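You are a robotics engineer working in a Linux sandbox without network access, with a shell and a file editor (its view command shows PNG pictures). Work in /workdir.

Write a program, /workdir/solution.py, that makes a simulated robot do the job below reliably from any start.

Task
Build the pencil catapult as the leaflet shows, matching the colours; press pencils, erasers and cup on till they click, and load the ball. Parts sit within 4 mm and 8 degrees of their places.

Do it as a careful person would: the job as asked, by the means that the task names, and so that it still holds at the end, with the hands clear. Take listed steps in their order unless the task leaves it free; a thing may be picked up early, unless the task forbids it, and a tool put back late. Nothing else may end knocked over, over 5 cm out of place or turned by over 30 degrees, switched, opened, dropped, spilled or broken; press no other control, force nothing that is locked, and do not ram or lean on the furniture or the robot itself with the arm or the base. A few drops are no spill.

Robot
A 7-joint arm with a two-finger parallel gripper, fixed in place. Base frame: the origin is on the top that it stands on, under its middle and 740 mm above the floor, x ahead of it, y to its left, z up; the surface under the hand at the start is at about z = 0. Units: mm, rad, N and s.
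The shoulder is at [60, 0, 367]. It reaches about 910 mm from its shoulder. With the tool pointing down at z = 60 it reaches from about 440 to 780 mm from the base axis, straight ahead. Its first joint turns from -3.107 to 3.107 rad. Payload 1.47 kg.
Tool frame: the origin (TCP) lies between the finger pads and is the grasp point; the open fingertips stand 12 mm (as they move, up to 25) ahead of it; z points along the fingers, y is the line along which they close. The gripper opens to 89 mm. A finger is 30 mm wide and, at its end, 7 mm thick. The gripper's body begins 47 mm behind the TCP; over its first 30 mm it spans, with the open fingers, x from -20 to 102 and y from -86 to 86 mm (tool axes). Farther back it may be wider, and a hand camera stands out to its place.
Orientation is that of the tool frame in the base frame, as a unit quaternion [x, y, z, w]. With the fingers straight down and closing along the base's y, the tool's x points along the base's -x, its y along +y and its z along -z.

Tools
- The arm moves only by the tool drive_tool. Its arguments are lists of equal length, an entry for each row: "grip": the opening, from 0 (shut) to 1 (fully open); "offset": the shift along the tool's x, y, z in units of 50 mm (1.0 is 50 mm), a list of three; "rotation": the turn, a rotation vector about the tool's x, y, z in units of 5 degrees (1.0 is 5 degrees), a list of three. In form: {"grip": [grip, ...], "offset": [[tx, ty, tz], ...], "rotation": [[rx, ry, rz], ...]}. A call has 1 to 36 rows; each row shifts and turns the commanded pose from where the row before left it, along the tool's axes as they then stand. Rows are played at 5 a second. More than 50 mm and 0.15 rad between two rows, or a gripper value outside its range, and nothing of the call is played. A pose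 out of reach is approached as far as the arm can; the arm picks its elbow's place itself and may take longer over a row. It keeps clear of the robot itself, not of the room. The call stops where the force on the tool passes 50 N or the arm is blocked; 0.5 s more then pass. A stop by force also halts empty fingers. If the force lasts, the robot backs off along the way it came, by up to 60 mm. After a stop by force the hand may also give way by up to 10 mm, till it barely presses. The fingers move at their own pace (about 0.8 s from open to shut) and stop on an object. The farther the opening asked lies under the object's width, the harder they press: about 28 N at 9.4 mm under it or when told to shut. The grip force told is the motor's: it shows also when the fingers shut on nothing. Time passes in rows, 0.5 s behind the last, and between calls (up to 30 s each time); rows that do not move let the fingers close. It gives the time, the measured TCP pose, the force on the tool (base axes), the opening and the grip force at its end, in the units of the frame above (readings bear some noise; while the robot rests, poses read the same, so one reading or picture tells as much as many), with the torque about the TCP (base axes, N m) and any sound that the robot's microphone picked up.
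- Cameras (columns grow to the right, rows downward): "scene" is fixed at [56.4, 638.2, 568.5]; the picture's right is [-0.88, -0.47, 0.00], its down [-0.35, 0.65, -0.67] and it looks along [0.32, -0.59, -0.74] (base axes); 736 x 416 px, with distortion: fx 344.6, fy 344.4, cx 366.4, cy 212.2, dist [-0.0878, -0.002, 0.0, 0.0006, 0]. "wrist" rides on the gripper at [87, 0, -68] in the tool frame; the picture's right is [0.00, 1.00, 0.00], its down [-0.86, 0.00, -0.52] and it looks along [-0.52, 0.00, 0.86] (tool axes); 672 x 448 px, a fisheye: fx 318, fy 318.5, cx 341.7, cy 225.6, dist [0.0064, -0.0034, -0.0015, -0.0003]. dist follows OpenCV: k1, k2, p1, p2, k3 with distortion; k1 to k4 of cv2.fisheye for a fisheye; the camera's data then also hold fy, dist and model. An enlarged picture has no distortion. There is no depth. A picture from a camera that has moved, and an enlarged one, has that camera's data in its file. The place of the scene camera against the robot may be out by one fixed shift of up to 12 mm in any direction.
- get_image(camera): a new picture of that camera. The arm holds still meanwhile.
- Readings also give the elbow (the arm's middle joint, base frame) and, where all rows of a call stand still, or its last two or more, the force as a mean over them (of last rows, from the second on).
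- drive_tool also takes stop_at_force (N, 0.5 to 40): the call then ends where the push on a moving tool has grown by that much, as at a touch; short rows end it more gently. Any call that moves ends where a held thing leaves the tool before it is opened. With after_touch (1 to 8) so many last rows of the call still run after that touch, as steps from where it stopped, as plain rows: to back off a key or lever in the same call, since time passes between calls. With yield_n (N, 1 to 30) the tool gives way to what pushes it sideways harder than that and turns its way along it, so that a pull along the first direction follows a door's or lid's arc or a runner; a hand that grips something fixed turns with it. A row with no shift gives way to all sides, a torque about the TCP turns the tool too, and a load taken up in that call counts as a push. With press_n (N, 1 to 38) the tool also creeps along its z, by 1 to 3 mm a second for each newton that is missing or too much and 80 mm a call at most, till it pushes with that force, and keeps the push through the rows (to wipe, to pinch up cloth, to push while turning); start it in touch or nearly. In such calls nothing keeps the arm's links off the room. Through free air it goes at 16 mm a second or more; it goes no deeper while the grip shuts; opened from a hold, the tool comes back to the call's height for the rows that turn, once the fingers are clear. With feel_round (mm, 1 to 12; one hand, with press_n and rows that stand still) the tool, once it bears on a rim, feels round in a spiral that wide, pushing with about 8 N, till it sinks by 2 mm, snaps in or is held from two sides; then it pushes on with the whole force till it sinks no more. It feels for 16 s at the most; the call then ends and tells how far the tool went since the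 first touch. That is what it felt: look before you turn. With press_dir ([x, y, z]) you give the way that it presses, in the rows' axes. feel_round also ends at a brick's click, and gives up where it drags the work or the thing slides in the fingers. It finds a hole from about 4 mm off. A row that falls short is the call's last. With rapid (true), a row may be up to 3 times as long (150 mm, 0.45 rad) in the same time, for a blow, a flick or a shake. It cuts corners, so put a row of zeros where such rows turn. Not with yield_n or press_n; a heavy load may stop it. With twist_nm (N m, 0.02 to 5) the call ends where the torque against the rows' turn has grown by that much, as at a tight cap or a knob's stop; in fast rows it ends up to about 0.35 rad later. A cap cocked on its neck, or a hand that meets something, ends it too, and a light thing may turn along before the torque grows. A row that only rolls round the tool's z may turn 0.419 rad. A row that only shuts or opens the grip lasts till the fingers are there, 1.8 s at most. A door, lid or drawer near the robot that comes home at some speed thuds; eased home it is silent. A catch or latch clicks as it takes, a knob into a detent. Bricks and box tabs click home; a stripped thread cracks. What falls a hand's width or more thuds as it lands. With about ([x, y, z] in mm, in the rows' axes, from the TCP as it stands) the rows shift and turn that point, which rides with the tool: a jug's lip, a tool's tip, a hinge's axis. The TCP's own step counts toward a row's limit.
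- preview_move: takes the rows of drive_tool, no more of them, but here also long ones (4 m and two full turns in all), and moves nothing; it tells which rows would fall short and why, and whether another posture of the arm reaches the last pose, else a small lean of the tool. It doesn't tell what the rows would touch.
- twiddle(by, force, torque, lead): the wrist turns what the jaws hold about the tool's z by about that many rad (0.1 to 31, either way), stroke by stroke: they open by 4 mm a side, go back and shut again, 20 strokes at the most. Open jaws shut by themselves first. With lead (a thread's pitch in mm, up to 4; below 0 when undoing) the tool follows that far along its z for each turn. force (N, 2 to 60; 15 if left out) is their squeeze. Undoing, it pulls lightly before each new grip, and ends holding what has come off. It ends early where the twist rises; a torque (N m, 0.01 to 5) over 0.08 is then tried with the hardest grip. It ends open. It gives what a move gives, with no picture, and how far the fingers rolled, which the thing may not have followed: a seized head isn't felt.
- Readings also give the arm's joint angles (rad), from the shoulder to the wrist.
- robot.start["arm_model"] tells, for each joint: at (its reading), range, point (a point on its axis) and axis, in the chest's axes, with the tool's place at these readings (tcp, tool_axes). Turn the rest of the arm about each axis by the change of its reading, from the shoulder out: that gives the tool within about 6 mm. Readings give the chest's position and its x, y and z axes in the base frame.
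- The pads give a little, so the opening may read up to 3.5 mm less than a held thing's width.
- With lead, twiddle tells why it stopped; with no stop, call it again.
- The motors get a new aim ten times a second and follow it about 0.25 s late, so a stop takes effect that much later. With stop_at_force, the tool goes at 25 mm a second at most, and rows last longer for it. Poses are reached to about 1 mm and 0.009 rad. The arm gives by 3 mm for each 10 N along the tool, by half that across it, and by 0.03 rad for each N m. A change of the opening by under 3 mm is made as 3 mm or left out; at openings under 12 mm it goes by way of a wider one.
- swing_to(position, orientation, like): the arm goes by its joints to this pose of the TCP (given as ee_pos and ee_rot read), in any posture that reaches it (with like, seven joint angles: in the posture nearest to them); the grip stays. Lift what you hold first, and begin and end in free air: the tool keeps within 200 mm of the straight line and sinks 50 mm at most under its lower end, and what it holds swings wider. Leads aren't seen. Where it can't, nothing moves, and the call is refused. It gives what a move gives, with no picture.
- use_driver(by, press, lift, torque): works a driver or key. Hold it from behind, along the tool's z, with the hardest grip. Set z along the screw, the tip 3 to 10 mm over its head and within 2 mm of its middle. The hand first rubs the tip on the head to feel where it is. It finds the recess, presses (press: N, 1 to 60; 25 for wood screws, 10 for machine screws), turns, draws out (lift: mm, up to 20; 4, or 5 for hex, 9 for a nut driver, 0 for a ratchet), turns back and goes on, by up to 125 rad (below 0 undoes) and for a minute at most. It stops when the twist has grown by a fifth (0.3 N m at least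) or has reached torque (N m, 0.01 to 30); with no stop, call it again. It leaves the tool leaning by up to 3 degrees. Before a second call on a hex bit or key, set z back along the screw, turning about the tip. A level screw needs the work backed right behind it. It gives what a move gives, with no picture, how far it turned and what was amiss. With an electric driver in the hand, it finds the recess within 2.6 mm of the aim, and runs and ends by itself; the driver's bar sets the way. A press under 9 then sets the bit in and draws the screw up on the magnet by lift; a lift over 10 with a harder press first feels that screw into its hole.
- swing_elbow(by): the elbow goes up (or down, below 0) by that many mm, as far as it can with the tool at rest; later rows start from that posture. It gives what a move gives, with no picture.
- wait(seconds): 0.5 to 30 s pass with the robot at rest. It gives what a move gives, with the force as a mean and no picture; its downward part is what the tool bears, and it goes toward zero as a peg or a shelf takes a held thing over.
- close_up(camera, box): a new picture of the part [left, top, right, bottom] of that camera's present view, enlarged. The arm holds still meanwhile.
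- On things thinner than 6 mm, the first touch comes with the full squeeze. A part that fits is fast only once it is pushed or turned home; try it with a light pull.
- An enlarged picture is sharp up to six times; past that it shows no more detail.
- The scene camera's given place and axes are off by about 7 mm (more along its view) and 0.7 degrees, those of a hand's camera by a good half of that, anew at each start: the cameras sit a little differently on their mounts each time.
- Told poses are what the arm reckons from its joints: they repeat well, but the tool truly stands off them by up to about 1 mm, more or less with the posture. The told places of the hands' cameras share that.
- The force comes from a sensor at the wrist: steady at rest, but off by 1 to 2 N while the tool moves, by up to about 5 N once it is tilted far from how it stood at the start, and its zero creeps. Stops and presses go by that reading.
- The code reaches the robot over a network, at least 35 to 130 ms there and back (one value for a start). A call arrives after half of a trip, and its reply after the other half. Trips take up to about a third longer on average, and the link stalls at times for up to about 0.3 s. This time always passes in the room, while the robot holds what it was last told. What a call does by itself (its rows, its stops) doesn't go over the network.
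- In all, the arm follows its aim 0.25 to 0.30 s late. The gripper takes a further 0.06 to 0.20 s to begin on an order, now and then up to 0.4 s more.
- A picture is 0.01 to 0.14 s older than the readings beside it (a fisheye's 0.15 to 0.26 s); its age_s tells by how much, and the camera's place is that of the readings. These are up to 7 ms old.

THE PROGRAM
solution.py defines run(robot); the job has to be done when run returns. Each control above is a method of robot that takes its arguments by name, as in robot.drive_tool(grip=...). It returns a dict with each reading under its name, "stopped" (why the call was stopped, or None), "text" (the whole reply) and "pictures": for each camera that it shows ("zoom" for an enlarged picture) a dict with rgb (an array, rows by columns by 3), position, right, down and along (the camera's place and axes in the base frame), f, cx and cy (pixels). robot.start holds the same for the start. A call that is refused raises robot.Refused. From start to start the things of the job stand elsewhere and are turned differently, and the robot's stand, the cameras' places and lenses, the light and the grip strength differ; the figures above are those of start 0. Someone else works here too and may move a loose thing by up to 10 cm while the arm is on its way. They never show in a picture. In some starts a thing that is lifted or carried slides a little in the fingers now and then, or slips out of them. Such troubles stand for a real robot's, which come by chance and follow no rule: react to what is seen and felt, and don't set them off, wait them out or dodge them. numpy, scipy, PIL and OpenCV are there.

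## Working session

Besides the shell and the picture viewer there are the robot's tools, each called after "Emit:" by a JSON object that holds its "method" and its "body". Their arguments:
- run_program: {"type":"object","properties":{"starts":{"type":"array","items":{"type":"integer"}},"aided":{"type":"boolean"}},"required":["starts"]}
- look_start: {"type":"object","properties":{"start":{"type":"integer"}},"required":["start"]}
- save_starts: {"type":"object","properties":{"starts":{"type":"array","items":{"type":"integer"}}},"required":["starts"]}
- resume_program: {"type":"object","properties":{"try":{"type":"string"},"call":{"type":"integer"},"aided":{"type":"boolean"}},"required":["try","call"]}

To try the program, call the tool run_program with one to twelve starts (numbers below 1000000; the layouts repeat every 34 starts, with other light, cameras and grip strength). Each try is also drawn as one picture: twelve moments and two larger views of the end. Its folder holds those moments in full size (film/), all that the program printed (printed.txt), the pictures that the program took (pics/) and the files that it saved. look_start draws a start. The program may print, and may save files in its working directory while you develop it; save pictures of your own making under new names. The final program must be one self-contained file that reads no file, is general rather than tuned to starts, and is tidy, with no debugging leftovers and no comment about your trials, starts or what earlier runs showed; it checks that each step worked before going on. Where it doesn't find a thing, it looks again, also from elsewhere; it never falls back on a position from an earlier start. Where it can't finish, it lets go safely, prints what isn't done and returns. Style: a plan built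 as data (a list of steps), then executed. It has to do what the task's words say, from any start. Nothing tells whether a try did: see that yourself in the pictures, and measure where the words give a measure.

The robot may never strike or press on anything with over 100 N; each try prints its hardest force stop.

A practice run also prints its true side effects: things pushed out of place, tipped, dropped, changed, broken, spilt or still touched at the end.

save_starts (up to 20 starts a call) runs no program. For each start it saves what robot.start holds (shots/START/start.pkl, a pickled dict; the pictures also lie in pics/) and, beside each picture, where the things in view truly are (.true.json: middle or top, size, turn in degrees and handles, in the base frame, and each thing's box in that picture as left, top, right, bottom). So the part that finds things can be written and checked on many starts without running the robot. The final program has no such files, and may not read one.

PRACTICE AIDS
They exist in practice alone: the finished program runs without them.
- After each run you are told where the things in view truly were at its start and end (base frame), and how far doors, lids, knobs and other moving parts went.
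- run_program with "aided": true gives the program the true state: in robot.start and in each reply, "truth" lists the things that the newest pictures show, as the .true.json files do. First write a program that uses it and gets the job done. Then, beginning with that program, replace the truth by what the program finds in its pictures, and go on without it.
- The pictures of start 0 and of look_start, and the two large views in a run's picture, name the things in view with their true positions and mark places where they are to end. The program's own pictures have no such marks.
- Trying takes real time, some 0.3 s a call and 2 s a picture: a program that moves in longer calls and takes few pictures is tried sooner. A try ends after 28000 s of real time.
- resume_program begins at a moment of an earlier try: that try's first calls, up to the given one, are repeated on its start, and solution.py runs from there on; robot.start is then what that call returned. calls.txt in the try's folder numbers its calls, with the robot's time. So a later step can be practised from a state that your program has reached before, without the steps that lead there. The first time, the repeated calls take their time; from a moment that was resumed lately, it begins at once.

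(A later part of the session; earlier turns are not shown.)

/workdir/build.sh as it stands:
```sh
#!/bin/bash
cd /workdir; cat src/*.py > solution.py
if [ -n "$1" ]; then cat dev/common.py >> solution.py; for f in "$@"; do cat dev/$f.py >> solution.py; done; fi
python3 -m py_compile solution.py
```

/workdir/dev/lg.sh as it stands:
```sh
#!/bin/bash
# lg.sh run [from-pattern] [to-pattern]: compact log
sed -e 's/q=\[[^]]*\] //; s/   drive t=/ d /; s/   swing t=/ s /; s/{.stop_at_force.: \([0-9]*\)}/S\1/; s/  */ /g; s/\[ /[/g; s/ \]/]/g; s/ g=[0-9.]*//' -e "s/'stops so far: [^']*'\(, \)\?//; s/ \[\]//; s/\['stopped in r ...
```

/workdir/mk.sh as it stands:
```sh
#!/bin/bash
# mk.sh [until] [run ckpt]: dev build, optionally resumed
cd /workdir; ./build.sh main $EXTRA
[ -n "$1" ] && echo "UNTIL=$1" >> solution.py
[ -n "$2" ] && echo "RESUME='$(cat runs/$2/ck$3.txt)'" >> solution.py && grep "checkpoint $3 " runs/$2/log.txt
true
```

```bash
cd /workdir && ./mk.sh
```

```text
(no output)
```

Emit:
{"method": "run_program", "body": {"starts": [2,3,4,5,10,12,13,14,15,16,17,18]}}

```text
start 2: the program ran to its end; ended at 843 s after 615 calls; force stops 0; side effects: none; picture: runs/023_start2/film.png
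truly, at the start (base frame, mm): black spacer tube middle [497.0, 578.0, 8.0], turned 96.0 degrees; black spacer tube middle [502.0, 51.0, 8.0], turned 92.0 degrees; black spacer tube middle [345.0, -70.0, 21.0], turned 176.0 degrees; black spacer tube middle [389.0, 611.0, 29.0], turned 158.0 degrees; notched bearing block middle [358.0, 500.0, 20.0], turned -90.0 degrees; white keeper bar middle [283.0, 500.0, 24.0], turned -90.0 degrees; notched bearing block middle [350.0, 125.0, 20.0], turned -54.0 degrees; white keeper bar middle [283.0, 90.0, 24.0], turned -90.0 degrees; throwing arm middle [216.0, 300.0, 30.0], turned -90.0 degrees; cork ball middle [291.0, -12.0, 22.0], turned 59.0 degrees; red jumbo pencil middle [428.0, 475.0, 63.0], turned -90.0 degrees; red cap eraser middle [222.0, 24.0, 19.0], turned 89.0 degrees; yellow jumbo pencil middle [428.0, 115.0, 63.0], turned -90.0 degrees; yellow cap eraser middle [215.0, 617.0, 19.0], turned -54.0 degrees; green jumbo pencil middle [428.0, 55.0, 63.0], turned -90.0 degrees; green cap eraser middle [140.0, 478.0, 8.0], turned 153.0 degrees
truly, at the end (base frame, mm): black spacer tube middle [369.0, 299.0, 47.0], turned 177.0 degrees; black spacer tube middle [298.0, 242.0, 47.0], turned 16.0 degrees; black spacer tube middle [298.0, 298.0, 47.0], turned 120.0 degrees; notched bearing block middle [298.0, 271.0, 74.0], turned -90.0 degrees; white keeper bar middle [297.0, 271.0, 87.0], turned -90.0 degrees; notched bearing block middle [370.0, 271.0, 74.0], turned 90.0 degrees; white keeper bar middle [370.0, 271.0, 87.0], turned -90.0 degrees; throwing arm middle [334.0, 295.0, 80.0], turned -89.0 degrees; cork ball middle [331.0, 382.0, 104.0], turned 122.0 degrees; red cap eraser middle [297.0, 298.0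, 111.0], turned 135.0 degrees; yellow cap eraser middle [297.0, 242.0, 111.0], turned 45.0 degrees; green cap eraser middle [369.0, 298.0, 111.0], turned 121.0 degrees; blue cap eraser middle [369.0, 242.0, 111.0], turned 31.0 degrees; orange throwing cup middle [333.0, 381.0, 94.0], turned -102.0 degrees; catapult base middle [333.0, 295.0, 42.0], turned -90.0 degrees; catapult kit board middle [313.0, 295.0, 16.0], turned -90.0 degrees
BUILT 838.4

start 3: the program ran to its end; ended at 891 s after 630 calls; force stops 0; side effects: none; picture: runs/023_start3/film.png
truly, at the start (base frame, mm): black spacer tube middle [320.0, 575.0, 8.0], turned -2.0 degrees; black spacer tube middle [417.0, -169.0, 22.0], turned -65.0 degrees; black spacer tube middle [302.0, -77.0, 29.0], turned 63.0 degrees; black spacer tube middle [243.0, 388.0, 29.0], turned -90.0 degrees; notched bearing block middle [350.0, 405.0, 20.0], turned -70.0 degrees; white keeper bar middle [283.0, 400.0, 24.0], turned -90.0 degrees; notched bearing block middle [358.0, -10.0, 20.0], turned -90.0 degrees; white keeper bar middle [283.0, -10.0, 24.0], turned -90.0 degrees; throwing arm middle [216.0, 200.0, 30.0], turned -90.0 degrees; cork ball middle [308.0, -176.0, 11.0], turned -179.0 degrees; red jumbo pencil middle [428.0, 375.0, 63.0], turned -90.0 degrees; red cap eraser middle [194.0, -22.0, 19.0], turned -97.0 degrees; yellow jumbo pencil middle [428.0, 15.0, 63.0], turned -90.0 degrees; yellow cap eraser middle [202.0, 472.0, 19.0], turned -140.0 degrees; green jumbo pencil middle [428.0, -45.0, 63.0], turned -90.0 degrees; green cap eraser middle [151.0, 367.0, 13.0], turned -180.0 degrees
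truly, at the end (base frame, mm): black spacer tube middle [296.0, 199.0, 47.0], turned -60.0 degrees; black spacer tube middle [297.0, 143.0, 47.0], turned 122.0 degrees; black spacer tube middle [369.0, 199.0, 47.0], turned -135.0 degrees; notched bearing block middle [297.0, 171.0, 74.0], turned -89.0 degrees; white keeper bar middle [296.0, 171.0, 87.0], turned -90.0 degrees; notched bearing block middle [369.0, 171.0, 74.0], turned 89.0 degrees; white keeper bar middle [369.0, 171.0, 87.0], turned -90.0 degrees; throwing arm middle [333.0, 196.0, 80.0], turned -90.0 degrees; cork ball middle [332.0, 281.0, 103.0], turned 154.0 degrees; red cap eraser middle [297.0, 199.0, 111.0], turned 30.0 degrees; yellow cap eraser middle [297.0, 143.0, 111.0], turned 150.0 degrees; green cap eraser middle [369.0, 199.0, 111.0], turned 0.0 degrees; blue cap eraser middle [369.0, 143.0, 111.0], turned 89.0 degrees; orange throwing cup middle [333.0, 281.0, 94.0], turned -108.0 degrees; catapult base middle [333.0, 196.0, 42.0], turned -90.0 degrees; catapult kit board middle [313.0, 195.0, 16.0], turned -90.0 degrees
BUILT 886.6

start 4: the program ran to its end; ended at 814 s after 557 calls; force stops 0; side effects: none; picture: runs/023_start4/film.png
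truly, at the start (base frame, mm): black spacer tube middle [324.0, 560.0, 29.0], turned -57.0 degrees; black spacer tube middle [394.0, -25.0, 29.0], turned -15.0 degrees; black spacer tube middle [434.0, -74.0, 29.0], turned 12.0 degrees; black spacer tube middle [396.0, 480.0, 29.0], turned 144.0 degrees; notched bearing block middle [444.0, 331.0, 20.0], turned -94.0 degrees; white keeper bar middle [283.0, 450.0, 24.0], turned -90.0 degrees; notched bearing block middle [358.0, 40.0, 20.0], turned -90.0 degrees; white keeper bar middle [283.0, 40.0, 24.0], turned -90.0 degrees; throwing arm middle [216.0, 250.0, 30.0], turned -90.0 degrees; cork ball middle [311.0, -47.0, 22.0], turned -18.0 degrees; red jumbo pencil middle [428.0, 425.0, 63.0], turned -90.0 degrees; red cap eraser middle [242.0, 26.0, 19.0], turned -131.0 degrees; yellow jumbo pencil middle [428.0, 65.0, 63.0], turned -90.0 degrees; yellow cap eraser middle [196.0, 525.0, 19.0], turned 99.0 degrees; green jumbo pencil middle [428.0, 5.0, 63.0], turned -90.0 degrees; green cap eraser middle [195.0, 448.0, 19.0], turned 33.0 degrees
truly, at the end (base frame, mm): black spacer tube middle [296.0, 248.0, 47.0], turned -147.0 degrees; black spacer tube middle [370.0, 193.0, 47.0], turned -85.0 degrees; black spacer tube middle [296.0, 193.0, 47.0], turned -2.0 degrees; black spacer tube middle [369.0, 249.0, 47.0], turned 54.0 degrees; notched bearing block middle [370.0, 219.0, 74.0], turned -90.0 degrees; white keeper bar middle [297.0, 220.0, 87.0], turned -91.0 degrees; notched bearing block middle [297.0, 219.0, 74.0], turned -89.0 degrees; white keeper bar middle [369.0, 220.0, 87.0], turned -90.0 degrees; throwing arm middle [334.0, 244.0, 80.0], turned -90.0 degrees; cork ball middle [332.0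, 330.0, 103.0], turned 44.0 degrees; red cap eraser middle [297.0, 248.0, 111.0], turned 46.0 degrees; yellow cap eraser middle [297.0, 192.0, 111.0], turned 165.0 degrees; green cap eraser middle [369.0, 248.0, 111.0], turned 44.0 degrees; blue cap eraser middle [369.0, 192.0, 111.0], turned 15.0 degrees; orange throwing cup middle [333.0, 330.0, 94.0], turned -75.0 degrees; catapult base middle [333.0, 245.0, 42.0], turned -90.0 degrees
BUILT 809.0

start 5: the program ran to its end; ended at 723 s after 547 calls; force stops 0; side effects: none; picture: runs/023_start5/film.png
truly, at the start (base frame, mm): black spacer tube middle [456.0, 524.0, 29.0], turned -172.0 degrees; black spacer tube middle [453.0, -70.0, 29.0], turned 17.0 degrees; black spacer tube middle [392.0, 9.0, 29.0], turned 178.0 degrees; black spacer tube middle [266.0, 559.0, 29.0], turned -157.0 degrees; notched bearing block middle [358.0, 450.0, 20.0], turned -90.0 degrees; white keeper bar middle [283.0, 450.0, 24.0], turned -90.0 degrees; notched bearing block middle [333.0, 38.0, 20.0], turned 104.0 degrees; white keeper bar middle [283.0, 40.0, 24.0], turned -90.0 degrees; throwing arm middle [216.0, 250.0, 30.0], turned -90.0 degrees; cork ball middle [359.0, -92.0, 22.0], turned -58.0 degrees; red jumbo pencil middle [428.0, 425.0, 63.0], turned -90.0 degrees; red cap eraser middle [243.0, -6.0, 19.0], turned 131.0 degrees; yellow jumbo pencil middle [428.0, 65.0, 63.0], turned -90.0 degrees; yellow cap eraser middle [132.0, 505.0, 8.0], turned 46.0 degrees; green jumbo pencil middle [428.0, 5.0, 63.0], turned -90.0 degrees; green cap eraser middle [129.0, 395.0, 8.0], turned 127.0 degrees
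truly, at the end (base frame, mm): black spacer tube middle [370.0, 248.0, 47.0], turned 0.0 degrees; black spacer tube middle [298.0, 193.0, 47.0], turned -16.0 degrees; black spacer tube middle [297.0, 248.0, 47.0], turned 177.0 degrees; notched bearing block middle [298.0, 221.0, 74.0], turned -89.0 degrees; white keeper bar middle [298.0, 221.0, 87.0], turned -90.0 degrees; notched bearing block middle [370.0, 222.0, 74.0], turned -90.0 degrees; white keeper bar middle [370.0, 221.0, 87.0], turned -90.0 degrees; throwing arm middle [334.0, 245.0, 80.0], turned -89.0 degrees; cork ball middle [331.0, 332.0, 103.0], turned 76.0 degrees; red cap eraser middle [297.0, 249.0, 111.0], turned 89.0 degrees; yellow cap eraser middle [297.0, 193.0, 111.0], turned 167.0 degrees; green cap eraser middle [369.0, 249.0, 111.0], turned 90.0 degrees; blue cap eraser middle [369.0, 193.0, 111.0], turned 15.0 degrees; orange throwing cup middle [333.0, 331.0, 94.0], turned 127.0 degrees; catapult base middle [333.0, 246.0, 42.0], turned -90.0 degrees; catapult kit board middle [313.0, 245.0, 16.0], turned -90.0 degrees
BUILT 718.1

start 10: the program ran to its end; ended at 748 s after 549 calls; force stops 0; side effects: none; picture: runs/023_start10/film.png
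truly, at the start (base frame, mm): black spacer tube middle [456.0, 675.0, 29.0], turned 50.0 degrees; black spacer tube middle [452.0, 62.0, 29.0], turned -62.0 degrees; black spacer tube middle [268.0, 45.0, 29.0], turned -110.0 degrees; black spacer tube middle [279.0, 716.0, 8.0], turned 172.0 degrees; notched bearing block middle [448.0, 393.0, 20.0], turned -81.0 degrees; white keeper bar middle [283.0, 550.0, 24.0], turned -90.0 degrees; notched bearing block middle [358.0, 140.0, 20.0], turned -90.0 degrees; white keeper bar middle [283.0, 140.0, 24.0], turned -90.0 degrees; throwing arm middle [216.0, 350.0, 30.0], turned -90.0 degrees; cork ball middle [441.0, 8.0, 22.0], turned -162.0 degrees; red jumbo pencil middle [428.0, 525.0, 63.0], turned -90.0 degrees; red cap eraser middle [224.0, 54.0, 19.0], turned -109.0 degrees; yellow jumbo pencil middle [428.0, 165.0, 63.0], turned -90.0 degrees; yellow cap eraser middle [236.0, 571.0, 19.0], turned 23.0 degrees; green jumbo pencil middle [428.0, 105.0, 63.0], turned -90.0 degrees; green cap eraser middle [145.0, 547.0, 8.0], turned 99.0 degrees
truly, at the end (base frame, mm): black spacer tube middle [297.0, 293.0, 47.0], turned -32.0 degrees; black spacer tube middle [369.0, 349.0, 47.0], turned -116.0 degrees; black spacer tube middle [296.0, 349.0, 47.0], turned 166.0 degrees; notched bearing block middle [370.0, 322.0, 74.0], turned -90.0 degrees; white keeper bar middle [297.0, 321.0, 87.0], turned -91.0 degrees; notched bearing block middle [297.0, 322.0, 74.0], turned -90.0 degrees; white keeper bar middle [369.0, 322.0, 87.0], turned -90.0 degrees; throwing arm middle [334.0, 347.0, 80.0], turned -90.0 degrees; cork ball middle [333.0, 431.0, 103.0], turned 166.0 degrees; red cap eraser middle [297.0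, 349.0, 111.0], turned 61.0 degrees; yellow cap eraser middle [297.0, 293.0, 111.0], turned 180.0 degrees; green cap eraser middle [369.0, 349.0, 111.0], turned 0.0 degrees; blue cap eraser middle [369.0, 293.0, 111.0], turned -59.0 degrees; orange throwing cup middle [334.0, 432.0, 94.0], turned -67.0 degrees; catapult base middle [333.0, 346.0, 42.0], turned -90.0 degrees; catapult kit board middle [313.0, 345.0, 16.0], turned -90.0 degrees
BUILT 743.8

start 12: the program ran to its end; ended at 349 s after 160 calls; force stops 0; side effects: none; picture: runs/023_start12/film.png
truly, at the start (base frame, mm): black spacer tube middle [374.0, 730.0, 29.0], turned 77.0 degrees; black spacer tube middle [432.0, 171.0, 8.0], turned -90.0 degrees; black spacer tube middle [338.0, 93.0, 29.0], turned 78.0 degrees; black spacer tube middle [345.0, 661.0, 29.0], turned -118.0 degrees; notched bearing block middle [308.0, 600.0, 20.0], turned -90.0 degrees; white keeper bar middle [233.0, 600.0, 24.0], turned -90.0 degrees; notched bearing block middle [308.0, 190.0, 20.0], turned -90.0 degrees; white keeper bar middle [233.0, 190.0, 24.0], turned -90.0 degrees; throwing arm middle [166.0, 400.0, 30.0], turned -90.0 degrees; cork ball middle [246.0, 73.0, 22.0], turned 104.0 degrees; red jumbo pencil middle [378.0, 575.0, 63.0], turned -90.0 degrees; red cap eraser middle [155.0, 124.0, 19.0], turned -124.0 degrees; yellow jumbo pencil middle [378.0, 215.0, 63.0], turned -90.0 degrees; yellow cap eraser middle [188.0, 615.0, 19.0], turned 34.0 degrees; green jumbo pencil middle [378.0, 155.0, 63.0], turned -90.0 degrees; green cap eraser middle [90.0, 538.0, 8.0], turned 102.0 degrees
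truly, at the end (base frame, mm): black spacer tube middle [432.0, 171.0, 8.0], turned -90.0 degrees; black spacer tube middle [338.0, 93.0, 29.0], turned 78.0 degrees; notched bearing block middle [308.0, 190.0, 20.0], turned -90.0 degrees; white keeper bar middle [233.0, 190.0, 24.0], turned -90.0 degrees; throwing arm middle [166.0, 400.0, 30.0], turned -90.0 degrees; cork ball middle [246.0, 73.0, 22.0], turned 104.0 degrees; red jumbo pencil middle [378.0, 575.0, 63.0], turned -90.0 degrees; red cap eraser middle [155.0, 124.0, 19.0], turned -124.0 degrees; yellow jumbo pencil middle [257.0, 220.0, 16.0], turned 175.0 degrees; yellow cap eraser middle [188.0, 615.0, 19.0], turned 34.0 degrees; green jumbo pencil middle [319.0, 399.0, 66.0], turned -105.0 degrees; green cap eraser middle [90.0, 538.0, 8.0], turned 102.0 degrees; blue jumbo pencil middle [319.0, 343.0, 66.0], turned 45.0 degrees; blue cap eraser middle [171.0, 275.0, 19.0], turned 37.0 degrees; catapult base middle [283.0, 396.0, 42.0], turned -90.0 degrees; catapult kit board middle [263.0, 395.0, 16.0], turned -90.0 degrees
step 2, yellow pencil in its socket                   ~~~~~~~^^^^^^^^^^^
  File "solution.py", line 1764, in choose
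    raise Trouble(f'no hold serves for the {step.shape.name}')
<run_path>.Trouble: no hold serves for the yellow pencil

start 13: the program ran to its end; ended at 841 s after 578 calls; force stops 0; side effects: none; picture: runs/023_start13/film.png
truly, at the start (base frame, mm): black spacer tube middle [356.0, 574.0, 29.0], turned 35.0 degrees; black spacer tube middle [239.0, -104.0, 29.0], turned 43.0 degrees; black spacer tube middle [371.0, -120.0, 22.0], turned -130.0 degrees; black spacer tube middle [287.0, 578.0, 29.0], turned 80.0 degrees; notched bearing block middle [364.0, 419.0, 20.0], turned -54.0 degrees; white keeper bar middle [283.0, 450.0, 24.0], turned -90.0 degrees; notched bearing block middle [358.0, 40.0, 20.0], turned -90.0 degrees; white keeper bar middle [283.0, 40.0, 24.0], turned -90.0 degrees; throwing arm middle [216.0, 249.0, 30.0], turned -90.0 degrees; cork ball middle [472.0, -113.0, 11.0], turned 49.0 degrees; red jumbo pencil middle [428.0, 425.0, 63.0], turned -90.0 degrees; red cap eraser middle [226.0, 4.0, 19.0], turned 144.0 degrees; yellow jumbo pencil middle [428.0, 65.0, 63.0], turned -90.0 degrees; yellow cap eraser middle [107.0, 464.0, 8.0], turned -74.0 degrees; green jumbo pencil middle [428.0, 5.0, 63.0], turned -90.0 degrees; green cap eraser middle [203.0, 425.0, 30.0], turned -90.0 degrees
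truly, at the end (base frame, mm): black spacer tube middle [368.0, 248.0, 47.0], turned -44.0 degrees; black spacer tube middle [297.0, 191.0, 47.0], turned -77.0 degrees; black spacer tube middle [296.0, 248.0, 47.0], turned -22.0 degrees; notched bearing block middle [296.0, 220.0, 74.0], turned -89.0 degrees; white keeper bar middle [296.0, 219.0, 87.0], turned -91.0 degrees; notched bearing block middle [369.0, 220.0, 74.0], turned -91.0 degrees; white keeper bar middle [368.0, 220.0, 87.0], turned -90.0 degrees; throwing arm middle [332.0, 244.0, 80.0], turned -90.0 degrees; cork ball middle [333.0, 330.0, 103.0], turned -78.0 degrees; red cap eraser middle [297.0, 248.0, 111.0], turned 45.0 degrees; yellow cap eraser middle [297.0, 192.0, 111.0], turned 46.0 degrees; green cap eraser middle [369.0, 248.0, 111.0], turned -149.0 degrees; blue cap eraser middle [369.0, 192.0, 111.0], turned 90.0 degrees; orange throwing cup middle [333.0, 329.0, 94.0], turned 117.0 degrees; catapult base middle [333.0, 245.0, 42.0], turned -90.0 degrees; catapult kit board middle [313.0, 245.0, 16.0], turned -90.0 degrees
BUILT 836.4

start 14: the program ran to its end; ended at 267 s after 195 calls; force stops 0; side effects: none; picture: runs/023_start14/film.png
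truly, at the start (base frame, mm): black spacer tube middle [423.0, 524.0, 29.0], turned 106.0 degrees; black spacer tube middle [366.0, -149.0, 29.0], turned 139.0 degrees; black spacer tube middle [448.0, -107.0, 29.0], turned 58.0 degrees; black spacer tube middle [453.0, 489.0, 29.0], turned -148.0 degrees; notched bearing block middle [358.0, 400.0, 20.0], turned -90.0 degrees; white keeper bar middle [283.0, 400.0, 24.0], turned -90.0 degrees; notched bearing block middle [326.0, 9.0, 20.0], turned 101.0 degrees; white keeper bar middle [283.0, -10.0, 24.0], turned -90.0 degrees; throwing arm middle [216.0, 200.0, 30.0], turned -90.0 degrees; cork ball middle [280.0, -167.0, 11.0], turned 103.0 degrees; red jumbo pencil middle [428.0, 375.0, 63.0], turned -90.0 degrees; red cap eraser middle [241.0, -128.0, 19.0], turned -36.0 degrees; yellow jumbo pencil middle [428.0, 15.0, 63.0], turned -90.0 degrees; yellow cap eraser middle [242.0, 462.0, 19.0], turned 158.0 degrees; green jumbo pencil middle [428.0, -45.0, 63.0], turned -90.0 degrees; green cap eraser middle [124.0, 392.0, 8.0], turned -92.0 degrees
truly, at the end (base frame, mm): black spacer tube middle [423.0, 524.0, 29.0], turned 106.0 degrees; black spacer tube middle [366.0, -149.0, 29.0], turned 139.0 degrees; black spacer tube middle [448.0, -107.0, 29.0], turned 58.0 degrees; black spacer tube middle [453.0, 489.0, 29.0], turned -148.0 degrees; notched bearing block middle [358.0, 400.0, 20.0], turned -90.0 degrees; white keeper bar middle [283.0, 400.0, 24.0], turned -90.0 degrees; notched bearing block middle [326.0, 9.0, 20.0], turned 101.0 degrees; white keeper bar middle [283.0, -10.0, 24.0], turned -90.0 degrees; throwing arm middle [216.0, 200.0, 30.0], turned -90.0 degrees; cork ball middle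 [280.0, -167.0, 11.0], turned 103.0 degrees; red jumbo pencil middle [275.0, 148.0, 34.0], turned -54.0 degrees; red cap eraser middle [241.0, -128.0, 19.0], turned -36.0 degrees; yellow jumbo pencil middle [297.0, 142.0, 66.0], turned -120.0 degrees; yellow cap eraser middle [242.0, 462.0, 19.0], turned 158.0 degrees; green jumbo pencil middle [369.0, 198.0, 66.0], turned -75.0 degrees; green cap eraser middle [124.0, 392.0, 8.0], turned -92.0 degrees
step 2, red pencil in its socket t
                ~~~~~~~~~~^^^^^^^^^^^^^^
  File "solution.py", line 1905, in hover
    raise Trouble('the hand met something on its way in')
<run_path>.Trouble: the hand met something on its way in

start 15: the program ran to its end; ended at 813 s after 577 calls; force stops 0; side effects: none; picture: runs/023_start15/film.png
truly, at the start (base frame, mm): black spacer tube middle [860.0, 227.0, 8.0], turned -59.0 degrees; black spacer tube middle [358.0, -270.0, 29.0], turned 117.0 degrees; black spacer tube middle [216.0, -173.0, 22.0], turned -54.0 degrees; black spacer tube middle [817.0, 122.0, 8.0], turned 50.0 degrees; notched bearing block middle [677.0, 171.0, 20.0], turned -135.0 degrees; white keeper bar middle [624.0, 224.0, 24.0], turned -135.0 degrees; notched bearing block middle [617.0, -2.0, 20.0], turned -159.0 degrees; white keeper bar middle [334.0, -66.0, 24.0], turned -135.0 degrees; throwing arm middle [435.0, 130.0, 30.0], turned -135.0 degrees; cork ball middle [308.0, -213.0, 22.0], turned 55.0 degrees; red jumbo pencil middle [709.0, 104.0, 63.0], turned -135.0 degrees; red cap eraser middle [256.0, -47.0, 19.0], turned 23.0 degrees; yellow jumbo pencil middle [455.0, -151.0, 63.0], turned -135.0 degrees; yellow cap eraser middle [649.0, 333.0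, 19.0], turned -98.0 degrees; green jumbo pencil middle [412.0, -193.0, 63.0], turned -135.0 degrees; green cap eraser middle [566.0, 273.0, 19.0], turned 143.0 degrees
truly, at the end (base frame, mm): black spacer tube middle [492.0, 72.0, 47.0], turned -105.0 degrees; black spacer tube middle [453.0, 32.0, 47.0], turned 168.0 degrees; black spacer tube middle [542.0, 21.0, 47.0], turned 135.0 degrees; notched bearing block middle [471.0, 51.0, 74.0], turned -134.0 degrees; white keeper bar middle [471.0, 51.0, 87.0], turned -135.0 degrees; notched bearing block middle [523.0, 0.0, 74.0], turned -135.0 degrees; white keeper bar middle [522.0, 1.0, 87.0], turned -135.0 degrees; throwing arm middle [514.0, 43.0, 80.0], turned -135.0 degrees; cork ball middle [576.0, 103.0, 103.0], turned -115.0 degrees; red cap eraser middle [492.0, 71.0, 111.0], turned -15.0 degrees; yellow cap eraser middle [452.0, 32.0, 111.0], turned 15.0 degrees; green cap eraser middle [543.0, 20.0, 111.0], turned 30.0 degrees; blue cap eraser middle [503.0, -19.0, 111.0], turned 0.0 degrees; orange throwing cup middle [574.0, 103.0, 94.0], turned 149.0 degrees; catapult base middle [515.0, 44.0, 42.0], turned -135.0 degrees; catapult kit board middle [501.0, 58.0, 16.0], turned -135.0 degrees
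BUILT 808.2

start 16: the program ran to its end; ended at 741 s after 559 calls; force stops 0; side effects: none; picture: runs/023_start16/film.png
truly, at the start (base frame, mm): black spacer tube middle [398.0, 624.0, 29.0], turned 85.0 degrees; black spacer tube middle [456.0, 112.0, 29.0], turned -157.0 degrees; black spacer tube middle [315.0, 106.0, 29.0], turned 66.0 degrees; black spacer tube middle [249.0, 733.0, 29.0], turned 10.0 degrees; notched bearing block middle [358.0, 600.0, 20.0], turned -90.0 degrees; white keeper bar middle [283.0, 600.0, 24.0], turned -90.0 degrees; notched bearing block middle [344.0, 205.0, 20.0], turned 103.0 degrees; white keeper bar middle [283.0, 190.0, 24.0], turned -90.0 degrees; throwing arm middle [216.0, 400.0, 30.0], turned -90.0 degrees; cork ball middle [378.0, 47.0, 22.0], turned -64.0 degrees; red jumbo pencil middle [428.0, 575.0, 63.0], turned -90.0 degrees; red cap eraser middle [219.0, 66.0, 19.0], turned -174.0 degrees; yellow jumbo pencil middle [428.0, 215.0, 63.0], turned -90.0 degrees; yellow cap eraser middle [125.0, 656.0, 8.0], turned 112.0 degrees; green jumbo pencil middle [428.0, 155.0, 63.0], turned -90.0 degrees; green cap eraser middle [168.0, 539.0, 19.0], turned -9.0 degrees
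truly, at the end (base frame, mm): black spacer tube middle [368.0, 399.0, 47.0], turned 76.0 degrees; black spacer tube middle [298.0, 343.0, 47.0], turned -122.0 degrees; black spacer tube middle [369.0, 342.0, 47.0], turned -119.0 degrees; black spacer tube middle [298.0, 399.0, 47.0], turned -101.0 degrees; notched bearing block middle [297.0, 371.0, 74.0], turned 90.0 degrees; white keeper bar middle [297.0, 371.0, 87.0], turned -91.0 degrees; notched bearing block middle [370.0, 371.0, 74.0], turned 90.0 degrees; white keeper bar middle [369.0, 371.0, 87.0], turned -90.0 degrees; throwing arm middle [333.0, 396.0, 80.0], turned -90.0 degrees; cork ball middle [335.0, 482.0, 103.0], turned 49.0 degrees; red cap eraser middle [297.0, 398.0, 111.0], turned 60.0 degrees; yellow cap eraser middle [297.0, 342.0, 111.0], turned 135.0 degrees; green cap eraser middle [369.0, 398.0, 111.0], turned 105.0 degrees; blue cap eraser middle [369.0, 342.0, 111.0], turned -166.0 degrees; orange throwing cup middle [334.0, 482.0, 94.0], turned -82.0 degrees; catapult base middle [333.0, 395.0, 42.0], turned -90.0 degrees
BUILT 736.6

start 17: the program ran to its end; ended at 676 s after 526 calls; force stops 0; side effects: none; picture: runs/023_start17/film.png
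truly, at the start (base frame, mm): black spacer tube middle [435.0, 549.0, 29.0], turned -116.0 degrees; black spacer tube middle [462.0, -57.0, 29.0], turned 167.0 degrees; black spacer tube middle [278.0, -98.0, 29.0], turned -31.0 degrees; black spacer tube middle [329.0, 613.0, 8.0], turned 179.0 degrees; notched bearing block middle [383.0, 420.0, 20.0], turned 70.0 degrees; white keeper bar middle [283.0, 450.0, 24.0], turned -90.0 degrees; notched bearing block middle [445.0, 145.0, 20.0], turned 69.0 degrees; white keeper bar middle [283.0, 40.0, 24.0], turned -90.0 degrees; throwing arm middle [216.0, 250.0, 30.0], turned -90.0 degrees; cork ball middle [328.0, -52.0, 22.0], turned -143.0 degrees; red jumbo pencil middle [428.0, 425.0, 63.0], turned -90.0 degrees; red cap eraser middle [221.0, -31.0, 19.0], turned -53.0 degrees; yellow jumbo pencil middle [428.0, 65.0, 63.0], turned -90.0 degrees; yellow cap eraser middle [129.0, 543.0, 8.0], turned 91.0 degrees; green jumbo pencil middle [428.0, 5.0, 63.0], turned -90.0 degrees; green cap eraser middle [105.0, 440.0, 8.0], turned 159.0 degrees
truly, at the end (base frame, mm): black spacer tube middle [369.0, 248.0, 47.0], turned 137.0 degrees; black spacer tube middle [369.0, 191.0, 47.0], turned 98.0 degrees; black spacer tube middle [297.0, 192.0, 47.0], turned -117.0 degrees; black spacer tube middle [298.0, 249.0, 47.0], turned -150.0 degrees; notched bearing block middle [298.0, 220.0, 74.0], turned 90.0 degrees; white keeper bar middle [297.0, 220.0, 87.0], turned -90.0 degrees; notched bearing block middle [370.0, 220.0, 74.0], turned 90.0 degrees; white keeper bar middle [369.0, 220.0, 87.0], turned -90.0 degrees; throwing arm middle [334.0, 245.0, 80.0], turned -89.0 degrees; cork ball middle [332.0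, 329.0, 103.0], turned -83.0 degrees; red cap eraser middle [297.0, 248.0, 111.0], turned 135.0 degrees; yellow cap eraser middle [297.0, 192.0, 111.0], turned 90.0 degrees; green cap eraser middle [369.0, 248.0, 111.0], turned -179.0 degrees; blue cap eraser middle [369.0, 192.0, 111.0], turned 166.0 degrees; orange throwing cup middle [333.0, 330.0, 94.0], turned -58.0 degrees; catapult base middle [333.0, 245.0, 42.0], turned -90.0 degrees
BUILT 671.7

start 18: the program ran to its end; ended at 714 s after 544 calls; force stops 0; side effects: none; picture: runs/023_start18/film.png
truly, at the start (base frame, mm): black spacer tube middle [341.0, 615.0, 8.0], turned -100.0 degrees; black spacer tube middle [256.0, -120.0, 21.0], turned 36.0 degrees; black spacer tube middle [454.0, -37.0, 29.0], turned 111.0 degrees; black spacer tube middle [387.0, 567.0, 29.0], turned -52.0 degrees; notched bearing block middle [358.0, 450.0, 20.0], turned -90.0 degrees; white keeper bar middle [283.0, 450.0, 24.0], turned -90.0 degrees; notched bearing block middle [358.0, 40.0, 20.0], turned -90.0 degrees; white keeper bar middle [283.0, 40.0, 24.0], turned -90.0 degrees; throwing arm middle [216.0, 250.0, 30.0], turned -90.0 degrees; cork ball middle [383.0, -62.0, 22.0], turned -173.0 degrees; red jumbo pencil middle [428.0, 425.0, 63.0], turned -90.0 degrees; red cap eraser middle [213.0, -39.0, 19.0], turned -84.0 degrees; yellow jumbo pencil middle [428.0, 65.0, 63.0], turned -90.0 degrees; yellow cap eraser middle [224.0, 504.0, 19.0], turned 99.0 degrees; green jumbo pencil middle [428.0, 5.0, 63.0], turned -90.0 degrees; green cap eraser middle [133.0, 428.0, 8.0], turned -63.0 degrees
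truly, at the end (base frame, mm): black spacer tube middle [296.0, 248.0, 47.0], turned 75.0 degrees; black spacer tube middle [297.0, 191.0, 47.0], turned -165.0 degrees; black spacer tube middle [369.0, 247.0, 47.0], turned -136.0 degrees; notched bearing block middle [297.0, 220.0, 74.0], turned -90.0 degrees; white keeper bar middle [297.0, 220.0, 87.0], turned -90.0 degrees; notched bearing block middle [369.0, 221.0, 74.0], turned -90.0 degrees; white keeper bar middle [369.0, 220.0, 87.0], turned -90.0 degrees; throwing arm middle [334.0, 244.0, 80.0], turned -89.0 degrees; cork ball middle [334.0, 329.0, 103.0], turned -6.0 degrees; red cap eraser middle [297.0, 248.0, 111.0], turned 45.0 degrees; yellow cap eraser middle [297.0, 192.0, 111.0], turned 164.0 degrees; green cap eraser middle [369.0, 248.0, 111.0], turned -14.0 degrees; blue cap eraser middle [369.0, 192.0, 111.0], turned 30.0 degrees; orange throwing cup middle [333.0, 330.0, 94.0], turned 137.0 degrees; catapult base middle [333.0, 245.0, 42.0], turned -90.0 degrees; catapult kit board middle [313.0, 245.0, 16.0], turned -90.0 degrees
BUILT 709.3
```

```bash
cd /workdir; for s in 2 3 4 5 10 12 13 14 15 16 17 18; do echo "=== $s"; awk '/^## /{s=$0} /TROUBLE/{print s,$0}' runs/023_start$s/log.txt | uniq -c | cut -c1-150; done
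```

```text
=== 2
      1 ## step 4, block on blue and green   TROUBLE the block did not come up
      1 ## step 4, block on blue and green   TROUBLE the block slipped out of the fingers
      1 ## step 5, throwing arm in the notches   TROUBLE a swing was stopped: the held thing left the tool; the commanded pose is now the measured one
      1 ## step 5, throwing arm in the notches   TROUBLE the throwing arm slipped out of the fingers
=== 3
      2 ## step 7, green eraser on its pencil   TROUBLE the hand met something on its way in
      2 ## step 9, ball in the cup   TROUBLE the fingers met something beside the ball
=== 4
=== 5
=== 10
=== 12
      1 ## step 2, yellow pencil in its socket   TROUBLE a swing was stopped: the held thing left the tool; the commanded pose is now the measured one
      1 ## step 2, yellow pencil in its socket   TROUBLE the yellow pencil slipped out of the fingers
      7 ## step 2, yellow pencil in its socket   TROUBLE no hold serves for the yellow pencil
=== 13
=== 14
      2 ## step 2, red pencil in its socket   TROUBLE the hand met something on its way in
      1 ## step 2, red pencil in its socket   TROUBLE the red pencil cannot be put there in this hold
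      2 ## step 2, red pencil in its socket   TROUBLE the hand met something on its way in
      1 ## step 2, red pencil in its socket   TROUBLE the red pencil cannot be put there in this hold
      2 ## step 2, red pencil in its socket   TROUBLE the hand met something on its way in
      1 ## step 2, red pencil in its socket   TROUBLE the red pencil cannot be put there in this hold
      2 ## step 2, red pencil in its socket   TROUBLE the hand met something on its way in
      2 ## step 2, red pencil in its socket   TROUBLE the red pencil cannot be put there in this hold
=== 15
=== 16
      1 ## step 6, keeper on yellow and red   TROUBLE a swing was stopped: the held thing left the tool; the commanded pose is now the measured one
      1 ## step 6, keeper on yellow and red   TROUBLE the keeper slipped out of the fingers
=== 17
=== 18
```

```bash
cd /workdir && dev/lg.sh 023_start12 "yellow pencil in" | grep -v "fit#.* measure yel" | head -60 | cut -c1-190
```

```text
## step 2, yellow pencil in its socket
 plan yellow pencil at [95. -180. 63.] axis [-0. -0. 1.] c=0.5 op=25.4 pick z[0. 0. -1.] place z[0. 0. -1.] x[-0.71 0.71 0.] held [0. 0. 67.] 0.6s
 s 138.8 [125.1 -233. 189.8] dq=0.13 op=18.4
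 d 140.0 [125.2 -231.8 189.9] F=[0.2 -0.2 0.1] op=25.2 
 d 141.4 [94.7 -179.6 154.7] F=[0.2 -0.2 0.1] op=25.2 
 d 142.6 [95. -179.9 155.] F=[0.2 -0.1 0.1] op=25.2 
 d 146.3 S6 [95.6 -180.3 77.9] F=[0.4 0. 0.1] op=25.2 
 d 147.5 [95.4 -180.1 77.8] F=[0.1 0.9 0.2] op=10.4 
 d 149.0 S20 [95.5 -180.4 99.5] F=[0.5 0. 0.] op=10.4 
 d 150.0 [95.3 -180.4 155.2] F=[0.6 0. 0.1] op=10.4 
 TROUBLE a swing was stopped: the held thing left the tool; the commanded pose is now the measured one
 TROUBLE the yellow pencil slipped out of the fingers
 s 154.9 [47.4 -94.8 191.3] dq=0.07 op=0.0
 s 157.8 [68.3 -173.1 159.9] dq=0.02 op=0.0
 s 161.3 [27.5 -119.2 190.6] dq=0.02 op=0.0
 search v[27, 28, 29] 2.4s [('yellow pencil', [-26.0, -175.0, 17.0])]
 s 187.2 [-15.9 -212.9 119.7] dq=0.06 op=0.0
 s 190.5 [-20.4 -186. 119.9] dq=0.16 op=0.0
 TROUBLE no hold serves for the yellow pencil
 s 211.6 [-15.3 -191.6 120.3] dq=0.13 op=0.0
 s 215.0 [-19.8 -217.8 120.6] dq=0.01 op=0.0
 TROUBLE no hold serves for the yellow pencil
 s 235.6 [-15.2 -212.7 120.5] dq=0.01 op=0.0
 s 238.7 [-15.9 -190.6 121.] dq=0.06 op=0.0
 TROUBLE no hold serves for the yellow pencil
 s 260.4 [-15. -213.8 120.8] dq=0.03 op=0.0
 s 263.8 [-19.6 -187.4 121.1] dq=0.12 op=0.0
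 TROUBLE no hold serves for the yellow pencil
 s 284.2 [-25.7 -185.8 120.8] dq=0.15 op=0.0
 s 288.4 [-25.4 -219.5 120.3] dq=0.07 op=0.0
 TROUBLE no hold serves for the yellow pencil
 s 310.1 [-26. -219.3 180.] dq=0.02 op=0.0
 swing REFUSED [0.57 -0.52 0.08 3.02 0.41 0.59 1.7] [1.96 0.8 -0.48 2.11 -0.23 1.2 2.68] it found no way there; nothing moved
 s 311.7 [-96.5 -155.4 117.3] dq=0.04 op=0.0
 swing REFUSED [1.23 0.15 -0.17 2.56 0.08 0.89 2.2] [1.96 0.8 -0.48 2.11 -0.23 1.2 2.68] it found no way there; nothing moved
 s 313.0 [-96.5 -150. 79.6] dq=0.02 op=0.0
 swing REFUSED [1.57 0.47 -0.31 2.33 -0.08 1.04 2.44] [1.96 0.8 -0.48 2.11 -0.23 1.2 2.68] it found no way there; nothing moved
 d 314.7 [-75.4 -123. 66.1] F=[0.3 -0.5 0.8] op=0.0 
 s 318.3 [-25.8 -220.5 121.2] dq=0.02 op=0.0
 TROUBLE no hold serves for the yellow pencil
 s 339.2 [-15.1 -212.5 120.6] dq=0.04 op=0.0
 s 342.6 [-19.8 -186.1 120.5] dq=0.06 op=0.0
 TROUBLE no hold serves for the yellow pencil
Traceback (most recent call last):
 File "solution.py", line 2237, in run
 arm.pause(); checkpoint(robot,arm,scene,k); log('##',PLAN[k]); b.carry_out(PLAN[k])
 ~~~~~~~~~~~^^^^^^^^^
 File "solution.py", line 2109, in carry_out
 self.install(step)
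 ~~~~~~~~~~~~^^^^^^
 File "solution.py", line 2012, in install
 stop = self.fetch(step) if self.thing is None else self.stop_with_hold(step.goals)
 ~~~~~~~~~~^^^^^^
 File "solution.py", line 1837, in fetch
 transfer = self.choose(step)
 File "solution.py", line 2203, in _ch
 t=time.time(); p=_choose(self,step); th=p.thing; h=inverse(p.pick.tool)@p.pick.part
 ~~~~~~~^^^^^^^^^^^
 File "solution.py", line 1764, in choose
 raise Trouble(f'no hold serves for the {step.shape.name}')
```

```bash
cd /workdir && dev/lg.sh 023_start14 "red pencil in" | grep -v "fit#.* measure red" | head -120 | cut -c1-170
```

```text
## step 2, red pencil in its socket
 plan red pencil at [95. 180. 63.] axis [-0.01 -0. 1.] c=0.7 op=25.4 pick z[-0.18 -0.18 -0.97] place z[-0.18 -0.18 -0.97] x[0.68 0.68 -0.26] held [15. -0. 65.] 0.6s
 s 166.6 [139.9 139.9 193.1] dq=0.01 op=17.9
 d 167.6 [139.7 139.7 192.9] F=[0.1 0.4 -0.4] op=25.3 
 d 168.9 [96.7 181.5 158.5] F=[-0.1 0.5 -0.4] op=25.3 
 d 170.0 [96.7 181.5 158.3] F=[0.2 0.4 -0.4] op=25.3 
 d 173.8 S6 [96.9 181.8 77.4] F=[0.1 0.4 -0.6] op=25.3 
 d 175.0 [96.9 181.8 77.4] F=[0. 0.3 -0.4] op=10.3 
 d 176.5 S20 [97. 181.7 99.9] F=[0.2 0.5 -0.4] op=10.3 
 d 177.7 [97.1 182. 158.4] F=[0. 0.3 -0.6] op=10.3 
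 s 179.6 [-34.2 4.3 206.8] dq=0.00 op=10.3
 fit#20 measure_hold red pencil v[34] sup=0.55/0.55 n=48 d=[0.11 -0.07 -0.] [0. 0.46 -0.] at [-35.46 3.26 140.38]
 fit#21 measure_hold red pencil v[34] sup=0.57/0.57 n=54 d=[1.02 -0.07 1.21] [-0.05 3.69 0.01] at [-32.93 5.74 139.13]
 fit#22 measure_hold red pencil v[34] sup=0.59/0.59 n=51 d=[3.81 -0.03 -0.64] [0.08 17.65 0.01] at [-34.67 4.1 140.04]
 fit#23 measure_hold red pencil v[34] sup=0.70/0.70 n=57 d=[1.48 -0.06 10.71] [0.04 -7.81 -0.03] at [-28.92 9.86 131.06]
 fit#24 measure_hold red pencil v[34] sup=0.45/0.45 n=38 d=[12.25 -0.04 5.28] [0.05 16.85 0.03] at [-46.12 -7.4 137.95]
 fit#25 measure_hold red pencil v[34] sup=0.66/0.66 n=58 d=[-2.56 -0.07 10.62] [-0.02 -24.65 0.03] at [-26.55 12.15 134.42]
 fit#26 sight red socket v[35] sup=1.00/1.00 n=41 d=[0.31 -0.19 0.] [-0. 0. 0.] at [-35.69 2.81 28.]
 d 182.1 [-28.9 9.4 116.5] F=[-0.2 0.4 -0.7] op=10.3 
 d 183.2 S6 [-29.1 9.3 115.5] F=[-0.3 0.5 -0.7] op=10.3 STOP
 TROUBLE the hand met something on its way in
 d 187.3 S9 [-29. 9.8 205.7] F=[-0.6 0.3 -0.8] op=10.3 
 s 188.4 [-27.3 7.4 215.7] dq=0.01 op=10.3
 fit#27 measure_hold red pencil v[36] sup=0.71/0.71 n=56 d=[-0.24 -0.15 -0.03] [0.14 -1.44 -0.07] at [-37.03 2.46 140.18]
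 fit#28 measure_hold red pencil v[36] sup=0.72/0.72 n=56 d=[1.59 -0.15 1.65] [0.12 -5.07 -0.06] at [-39.72 0.89 138.24]
 fit#29 sight red socket v[37] sup=1.00/1.00 n=44 d=[0.24 0.25 -0.] [0. -0. 0.] at [-35.76 3.25 28.]
 d 190.9 [-27.6 7.4 117.1] F=[-0.2 0. -0.8] op=10.3 
 d 191.9 S6 [-27.5 7. 115.] F=[-0.4 0.5 -0.9] op=10.3 STOP
 TROUBLE the hand met something on its way in
 d 196.1 S9 [-27.6 7.6 205.9] F=[-0.4 0.2 -1.] op=10.3 
 fit#30 measure_hold red pencil v[38] sup=0.71/0.71 n=54 d=[-0.49 0.14 -0.15] [-0.27 -2.74 0.12] at [-38.28 1.21 130.91]
 fit#31 measure_hold red pencil v[38] sup=0.71/0.71 n=55 d=[1.17 0.12 1.33] [-0.3 -5.9 0.12] at [-40.51 -0.1 129.29]
 TROUBLE the red pencil cannot be put there in this hold
 s 197.4 [-29.9 9.5 215.8] dq=0.06 op=10.3
 fit#32 measure_hold red pencil v[39] sup=0.65/0.65 n=54 d=[-0.05 -0.21 0.06] [0.22 -0.35 -0.09] at [-36.77 3.17 140.02]
 fit#33 measure_hold red pencil v[39] sup=0.67/0.67 n=56 d=[0.7 -0.21 1.94] [0.19 -1.87 -0.08] at [-37.98 1.94 138.12]
 fit#34 sight red socket v[40] sup=1.00/1.00 n=43 d=[0.18 -0.26 0.] [-0. 0. 0.] at [-35.82 2.74 28.]
 d 199.9 [-29.1 9. 116.8] F=[-0.3 0.4 -0.5] op=10.3 
 d 200.9 S6 [-29.3 8.4 115.4] F=[-0.2 0.3 -0.8] op=10.3 STOP
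 TROUBLE the hand met something on its way in
 d 205.1 S9 [-29.7 8.6 206.2] F=[-0.2 0.6 -1.] op=10.3 
 s 206.1 [-29.8 8.8 215.8] dq=0.08 op=10.3
 fit#35 measure_hold red pencil v[41] sup=0.66/0.66 n=54 d=[-0.23 0.02 -0.03] [-0.17 -1.3 0.07] at [-37.44 1.53 140.27]
 fit#36 measure_hold red pencil v[41] sup=0.65/0.65 n=54 d=[0.48 0.04 1.73] [-0.14 -2.95 0.05] at [-38.75 0.26 138.54]
 fit#37 sight red socket v[42] sup=1.00/1.00 n=43 d=[0.19 -0.38 0.] [-0. 0. 0.] at [-35.81 2.62 28.]
 d 208.6 [-29.5 8.9 116.5] F=[-0.2 0.3 -0.7] op=10.3 
 d 209.6 S6 [-29.6 9.2 115.6] F=[0. 0.6 -1.] op=10.3 STOP
 TROUBLE the hand met something on its way in
 d 213.8 S9 [-30. 9. 206.5] F=[-0.1 0.7 -0.7] op=10.3 
 fit#38 measure_hold red pencil v[43] sup=0.65/0.65 n=54 d=[-0.18 -0.04 -0.04] [-0.06 -1.06 0.02] at [-37.38 2.14 131.11]
 fit#39 measure_hold red pencil v[43] sup=0.66/0.66 n=54 d=[0.72 -0.04 1.11] [-0.04 -3.2 0.02] at [-38.75 0.82 129.94]
 TROUBLE the red pencil cannot be put there in this hold
 s 214.9 [-30.2 9.1 215.3] dq=0.09 op=10.3
 fit#40 measure_hold red pencil v[44] sup=0.65/0.65 n=55 d=[-0. -0.08 0.04] [0.05 -0.14 -0.02] at [-36.59 3.29 139.7]
 fit#41 measure_hold red pencil v[44] sup=0.67/0.67 n=55 d=[0.83 -0.08 0.91] [0.04 -1.68 -0.01] at [-37.43 2.43 138.73]
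 fit#42 sight red socket v[45] sup=1.00/1.00 n=42 d=[0.24 -0.17 0.] [-0. 0. 0.] at [-35.76 2.83 28.]
 d 217.4 [-29.3 8. 116.8] F=[-0.1 0.7 -1.] op=10.3 
 d 218.4 S6 [-29.3 8.1 115.4] F=[-0.3 0.5 -0.8] op=10.3 STOP
 TROUBLE the hand met something on its way in
 d 222.6 S9 [-29.8 8.2 206.7] F=[-0.3 0.5 -1.] op=10.3 
 s 223.6 [-29.3 8.5 215.4] dq=0.03 op=10.3
 fit#43 measure_hold red pencil v[46] sup=0.66/0.66 n=57 d=[-0.28 -0.15 -0.07] [0.12 -1.57 -0.04] at [-37.38 1.42 140.]
 fit#44 measure_hold red pencil v[46] sup=0.67/0.67 n=56 d=[0.38 -0.14 1.3] [0.12 -3.27 -0.04] at [-38.58 0.21 138.68]
 fit#45 sight red socket v[47] sup=1.00/1.00 n=42 d=[0.03 -0.24 0.] [-0. 0. 0.] at [-35.97 2.76 28.]
 d 226.1 [-29.3 7.9 116.4] F=[-0.1 0.7 -0.5] op=10.3 
 d 227.1 S6 [-29. 8.1 116.] F=[-0.3 0.6 -1.] op=10.3 STOP
 TROUBLE the hand met something on its way in
 d 231.3 S9 [-29.8 8.6 206.6] F=[0. 0.4 -0.8] op=10.3 
 fit#46 measure_hold red pencil v[48] sup=0.62/0.62 n=53 d=[-0.46 0.12 -0.21] [-0.27 -2.66 0.09] at [-38.39 0.53 131.62]
 fit#47 measure_hold red pencil v[48] sup=0.66/0.66 n=52 d=[0.37 0.12 -0.1] [-0.3 -4.33 0.09] at [-39.12 -0.24 131.48]
 TROUBLE the red pencil cannot be put there in this hold
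 s 232.4 [-30. 8.6 215.6] dq=0.04 op=10.3
 fit#48 measure_hold red pencil v[49] sup=0.65/0.65 n=52 d=[-0.08 0.02 -0.03] [-0.1 -0.59 0.03] at [-36.41 2.39 140.16]
 fit#49 measure_hold red pencil v[49] sup=0.65/0.65 n=52 d=[0.75 0.02 0.5] [-0.1 -1.79 0.03] at [-36.88 1.92 139.54]
 fit#50 sight red socket v[50] sup=1.00/1.00 n=41 d=[0.23 -0.3 0.] [0. 0. 0.] at [-35.77 2.7 28.]
 d 234.9 [-29.7 8.6 116.5] F=[-0.1 0.3 -0.7] op=10.3 
 d 235.9 S6 [-29.9 8.7 115.9] F=[0. 0.6 -0.8] op=10.3 STOP
 TROUBLE the hand met something on its way in
 d 240.2 S9 [-30.1 8.1 206.8] F=[-0.1 0.3 -0.6] op=10.3 
 s 241.1 [-29.7 8.2 215.4] dq=0.06 op=10.3
 fit#51 measure_hold red pencil v[51] sup=0.52/0.52 n=52 d=[-0.06 -0.1 0.02] [0.07 -0.35 -0.02] at [-36.19 2.22 139.81]
 fit#52 measure_hold red pencil v[51] sup=0.63/0.63 n=51 d=[0.58 -0.07 -0.26] [0.16 -4.74 -0.02] at [-39.11 -0.57 140.47]
 fit#53 measure_hold red pencil v[51] sup=0.63/0.63 n=48 d=[4.66 -0.08 1.64] [0.17 9.95 -0.04] at [-40.68 -2.11 138.71]
 fit#54 measure_hold red pencil v[51] sup=0.63/0.63 n=51 d=[-2.82 -0.05 -1.78] [0.17 -20.23 0.01] at [-37.69 0.8 142.27]
 fit#55 measure_hold red pencil v[51] sup=0.82/0.82 n=27 d=[12.15 -0.02 4.98] [0.23 15.1 0.04] at [-50.02 -11.41 142.3]
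 fit#56 measure_hold red pencil v[51] sup=0.35/0.35 n=58 d=[-6.55 0.01 5.22] [-0.04 -17.95 0.25] at [-20.74 17. 141.14]
 fit#57 sight red socket v[52] sup=1.00/1.00 n=41 d=[0.27 -0.3 0.] [-0. 0. 0.] at [-35.73 2.7 28.]
 d 244.0 [-44.2 -6.2 118.4] F=[0.2 -0.2 -0.7] op=10.3 
 d 246.1 S6 [-42.8 -6. 115.2] F=[0.2 -0.1 0.] op=10.3 STOP
 TROUBLE the hand met something on its way in
 d 251.4 S9 [-42.9 -6.1 201.8] F=[-0.3 -0.2 -0.5] op=10.3 
 fit#58 measure_hold red pencil v[53] sup=0.77/0.77 n=28 d=[0.17 0.28 0.05] [0.16 0.96 0.04] at [-33.55 2.43 124.58]
 fit#59 measure_hold red pencil v[53] sup=0.88/0.88 n=36 d=[-0.9 0.27 4.37] [0.12 6.91 0.02] at [-28.84 7. 121.41]
 TROUBLE the red pencil cannot be put there in this hold
Traceback (most recent call last):
 File "solution.py", line 2237, in run
 arm.pause(); checkpoint(robot,arm,scene,k); log('##',PLAN[k]); b.carry_out(PLAN[k])
 ~~~~~~~~~~~^^^^^^^^^
 File "solution.py", line 2109, in carry_out
 self.install(step)
 ~~~~~~~~~~~~^^^^^^
 File "solution.py", line 2018, in install
 getattr(self, step.join)(tool, step.mouth + 3 - apply(stop.part, step.shape.corners)[:, 2].min())
 ~~~~~~~~~~~~~~~~~~~~~~~~^^^^^^^^^^^^^^^^^^^^^^^^^^^^^^^^^^^^^^^^^^^^^^^^^^^^^^^^^^^^^^^^^^^^^^^^^
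 File "solution.py", line 1947, in press
 self.slide(tool, height, min(6, height / 2 - 0.7))
 ~~~~~~~~~~^^^^^^^^^^^^^^^^^^^^^^^^^^^^^^^^^^^^^^^^
 File "solution.py", line 1931, in slide
 aim, seat = self.hover(tool, height), tool[2, 3] + short
 ~~~~~~~~~~^^^^^^^^^^^^^^
 File "solution.py", line 1905, in hover
 raise Trouble('the hand met something on its way in')
<run_path>.Trouble: the hand met something on its way in

 fit#60 measure_hold red pencil v[54] sup=0.79/0.79 n=30 d=[0.19 0. 0.15] [-0.04 0.71 -0.01] at [-32.79 3.11 124.6]
 fit#61 measure_hold red pencil v[54] sup=0.87/0.87 n=36 d=[-1.28 0.02 4.39] [-0.01 5.93 0.01] at [-28.99 6.85 121.3]
 TROUBLE the red pencil cannot be put there in this hold
 d 257.1 S3 [-43.1 -5.5 114.6] F=[-0.1 0.3 0.4] op=10.3 STOP
 d 257.9 [-43. -5.6 114.7] F=[-0.1 0. -0.2] op=10.3 
 d 259.4 [-43. -5.5 114.7] F=[0.3 0.1 -0.2] op=17.9 
```

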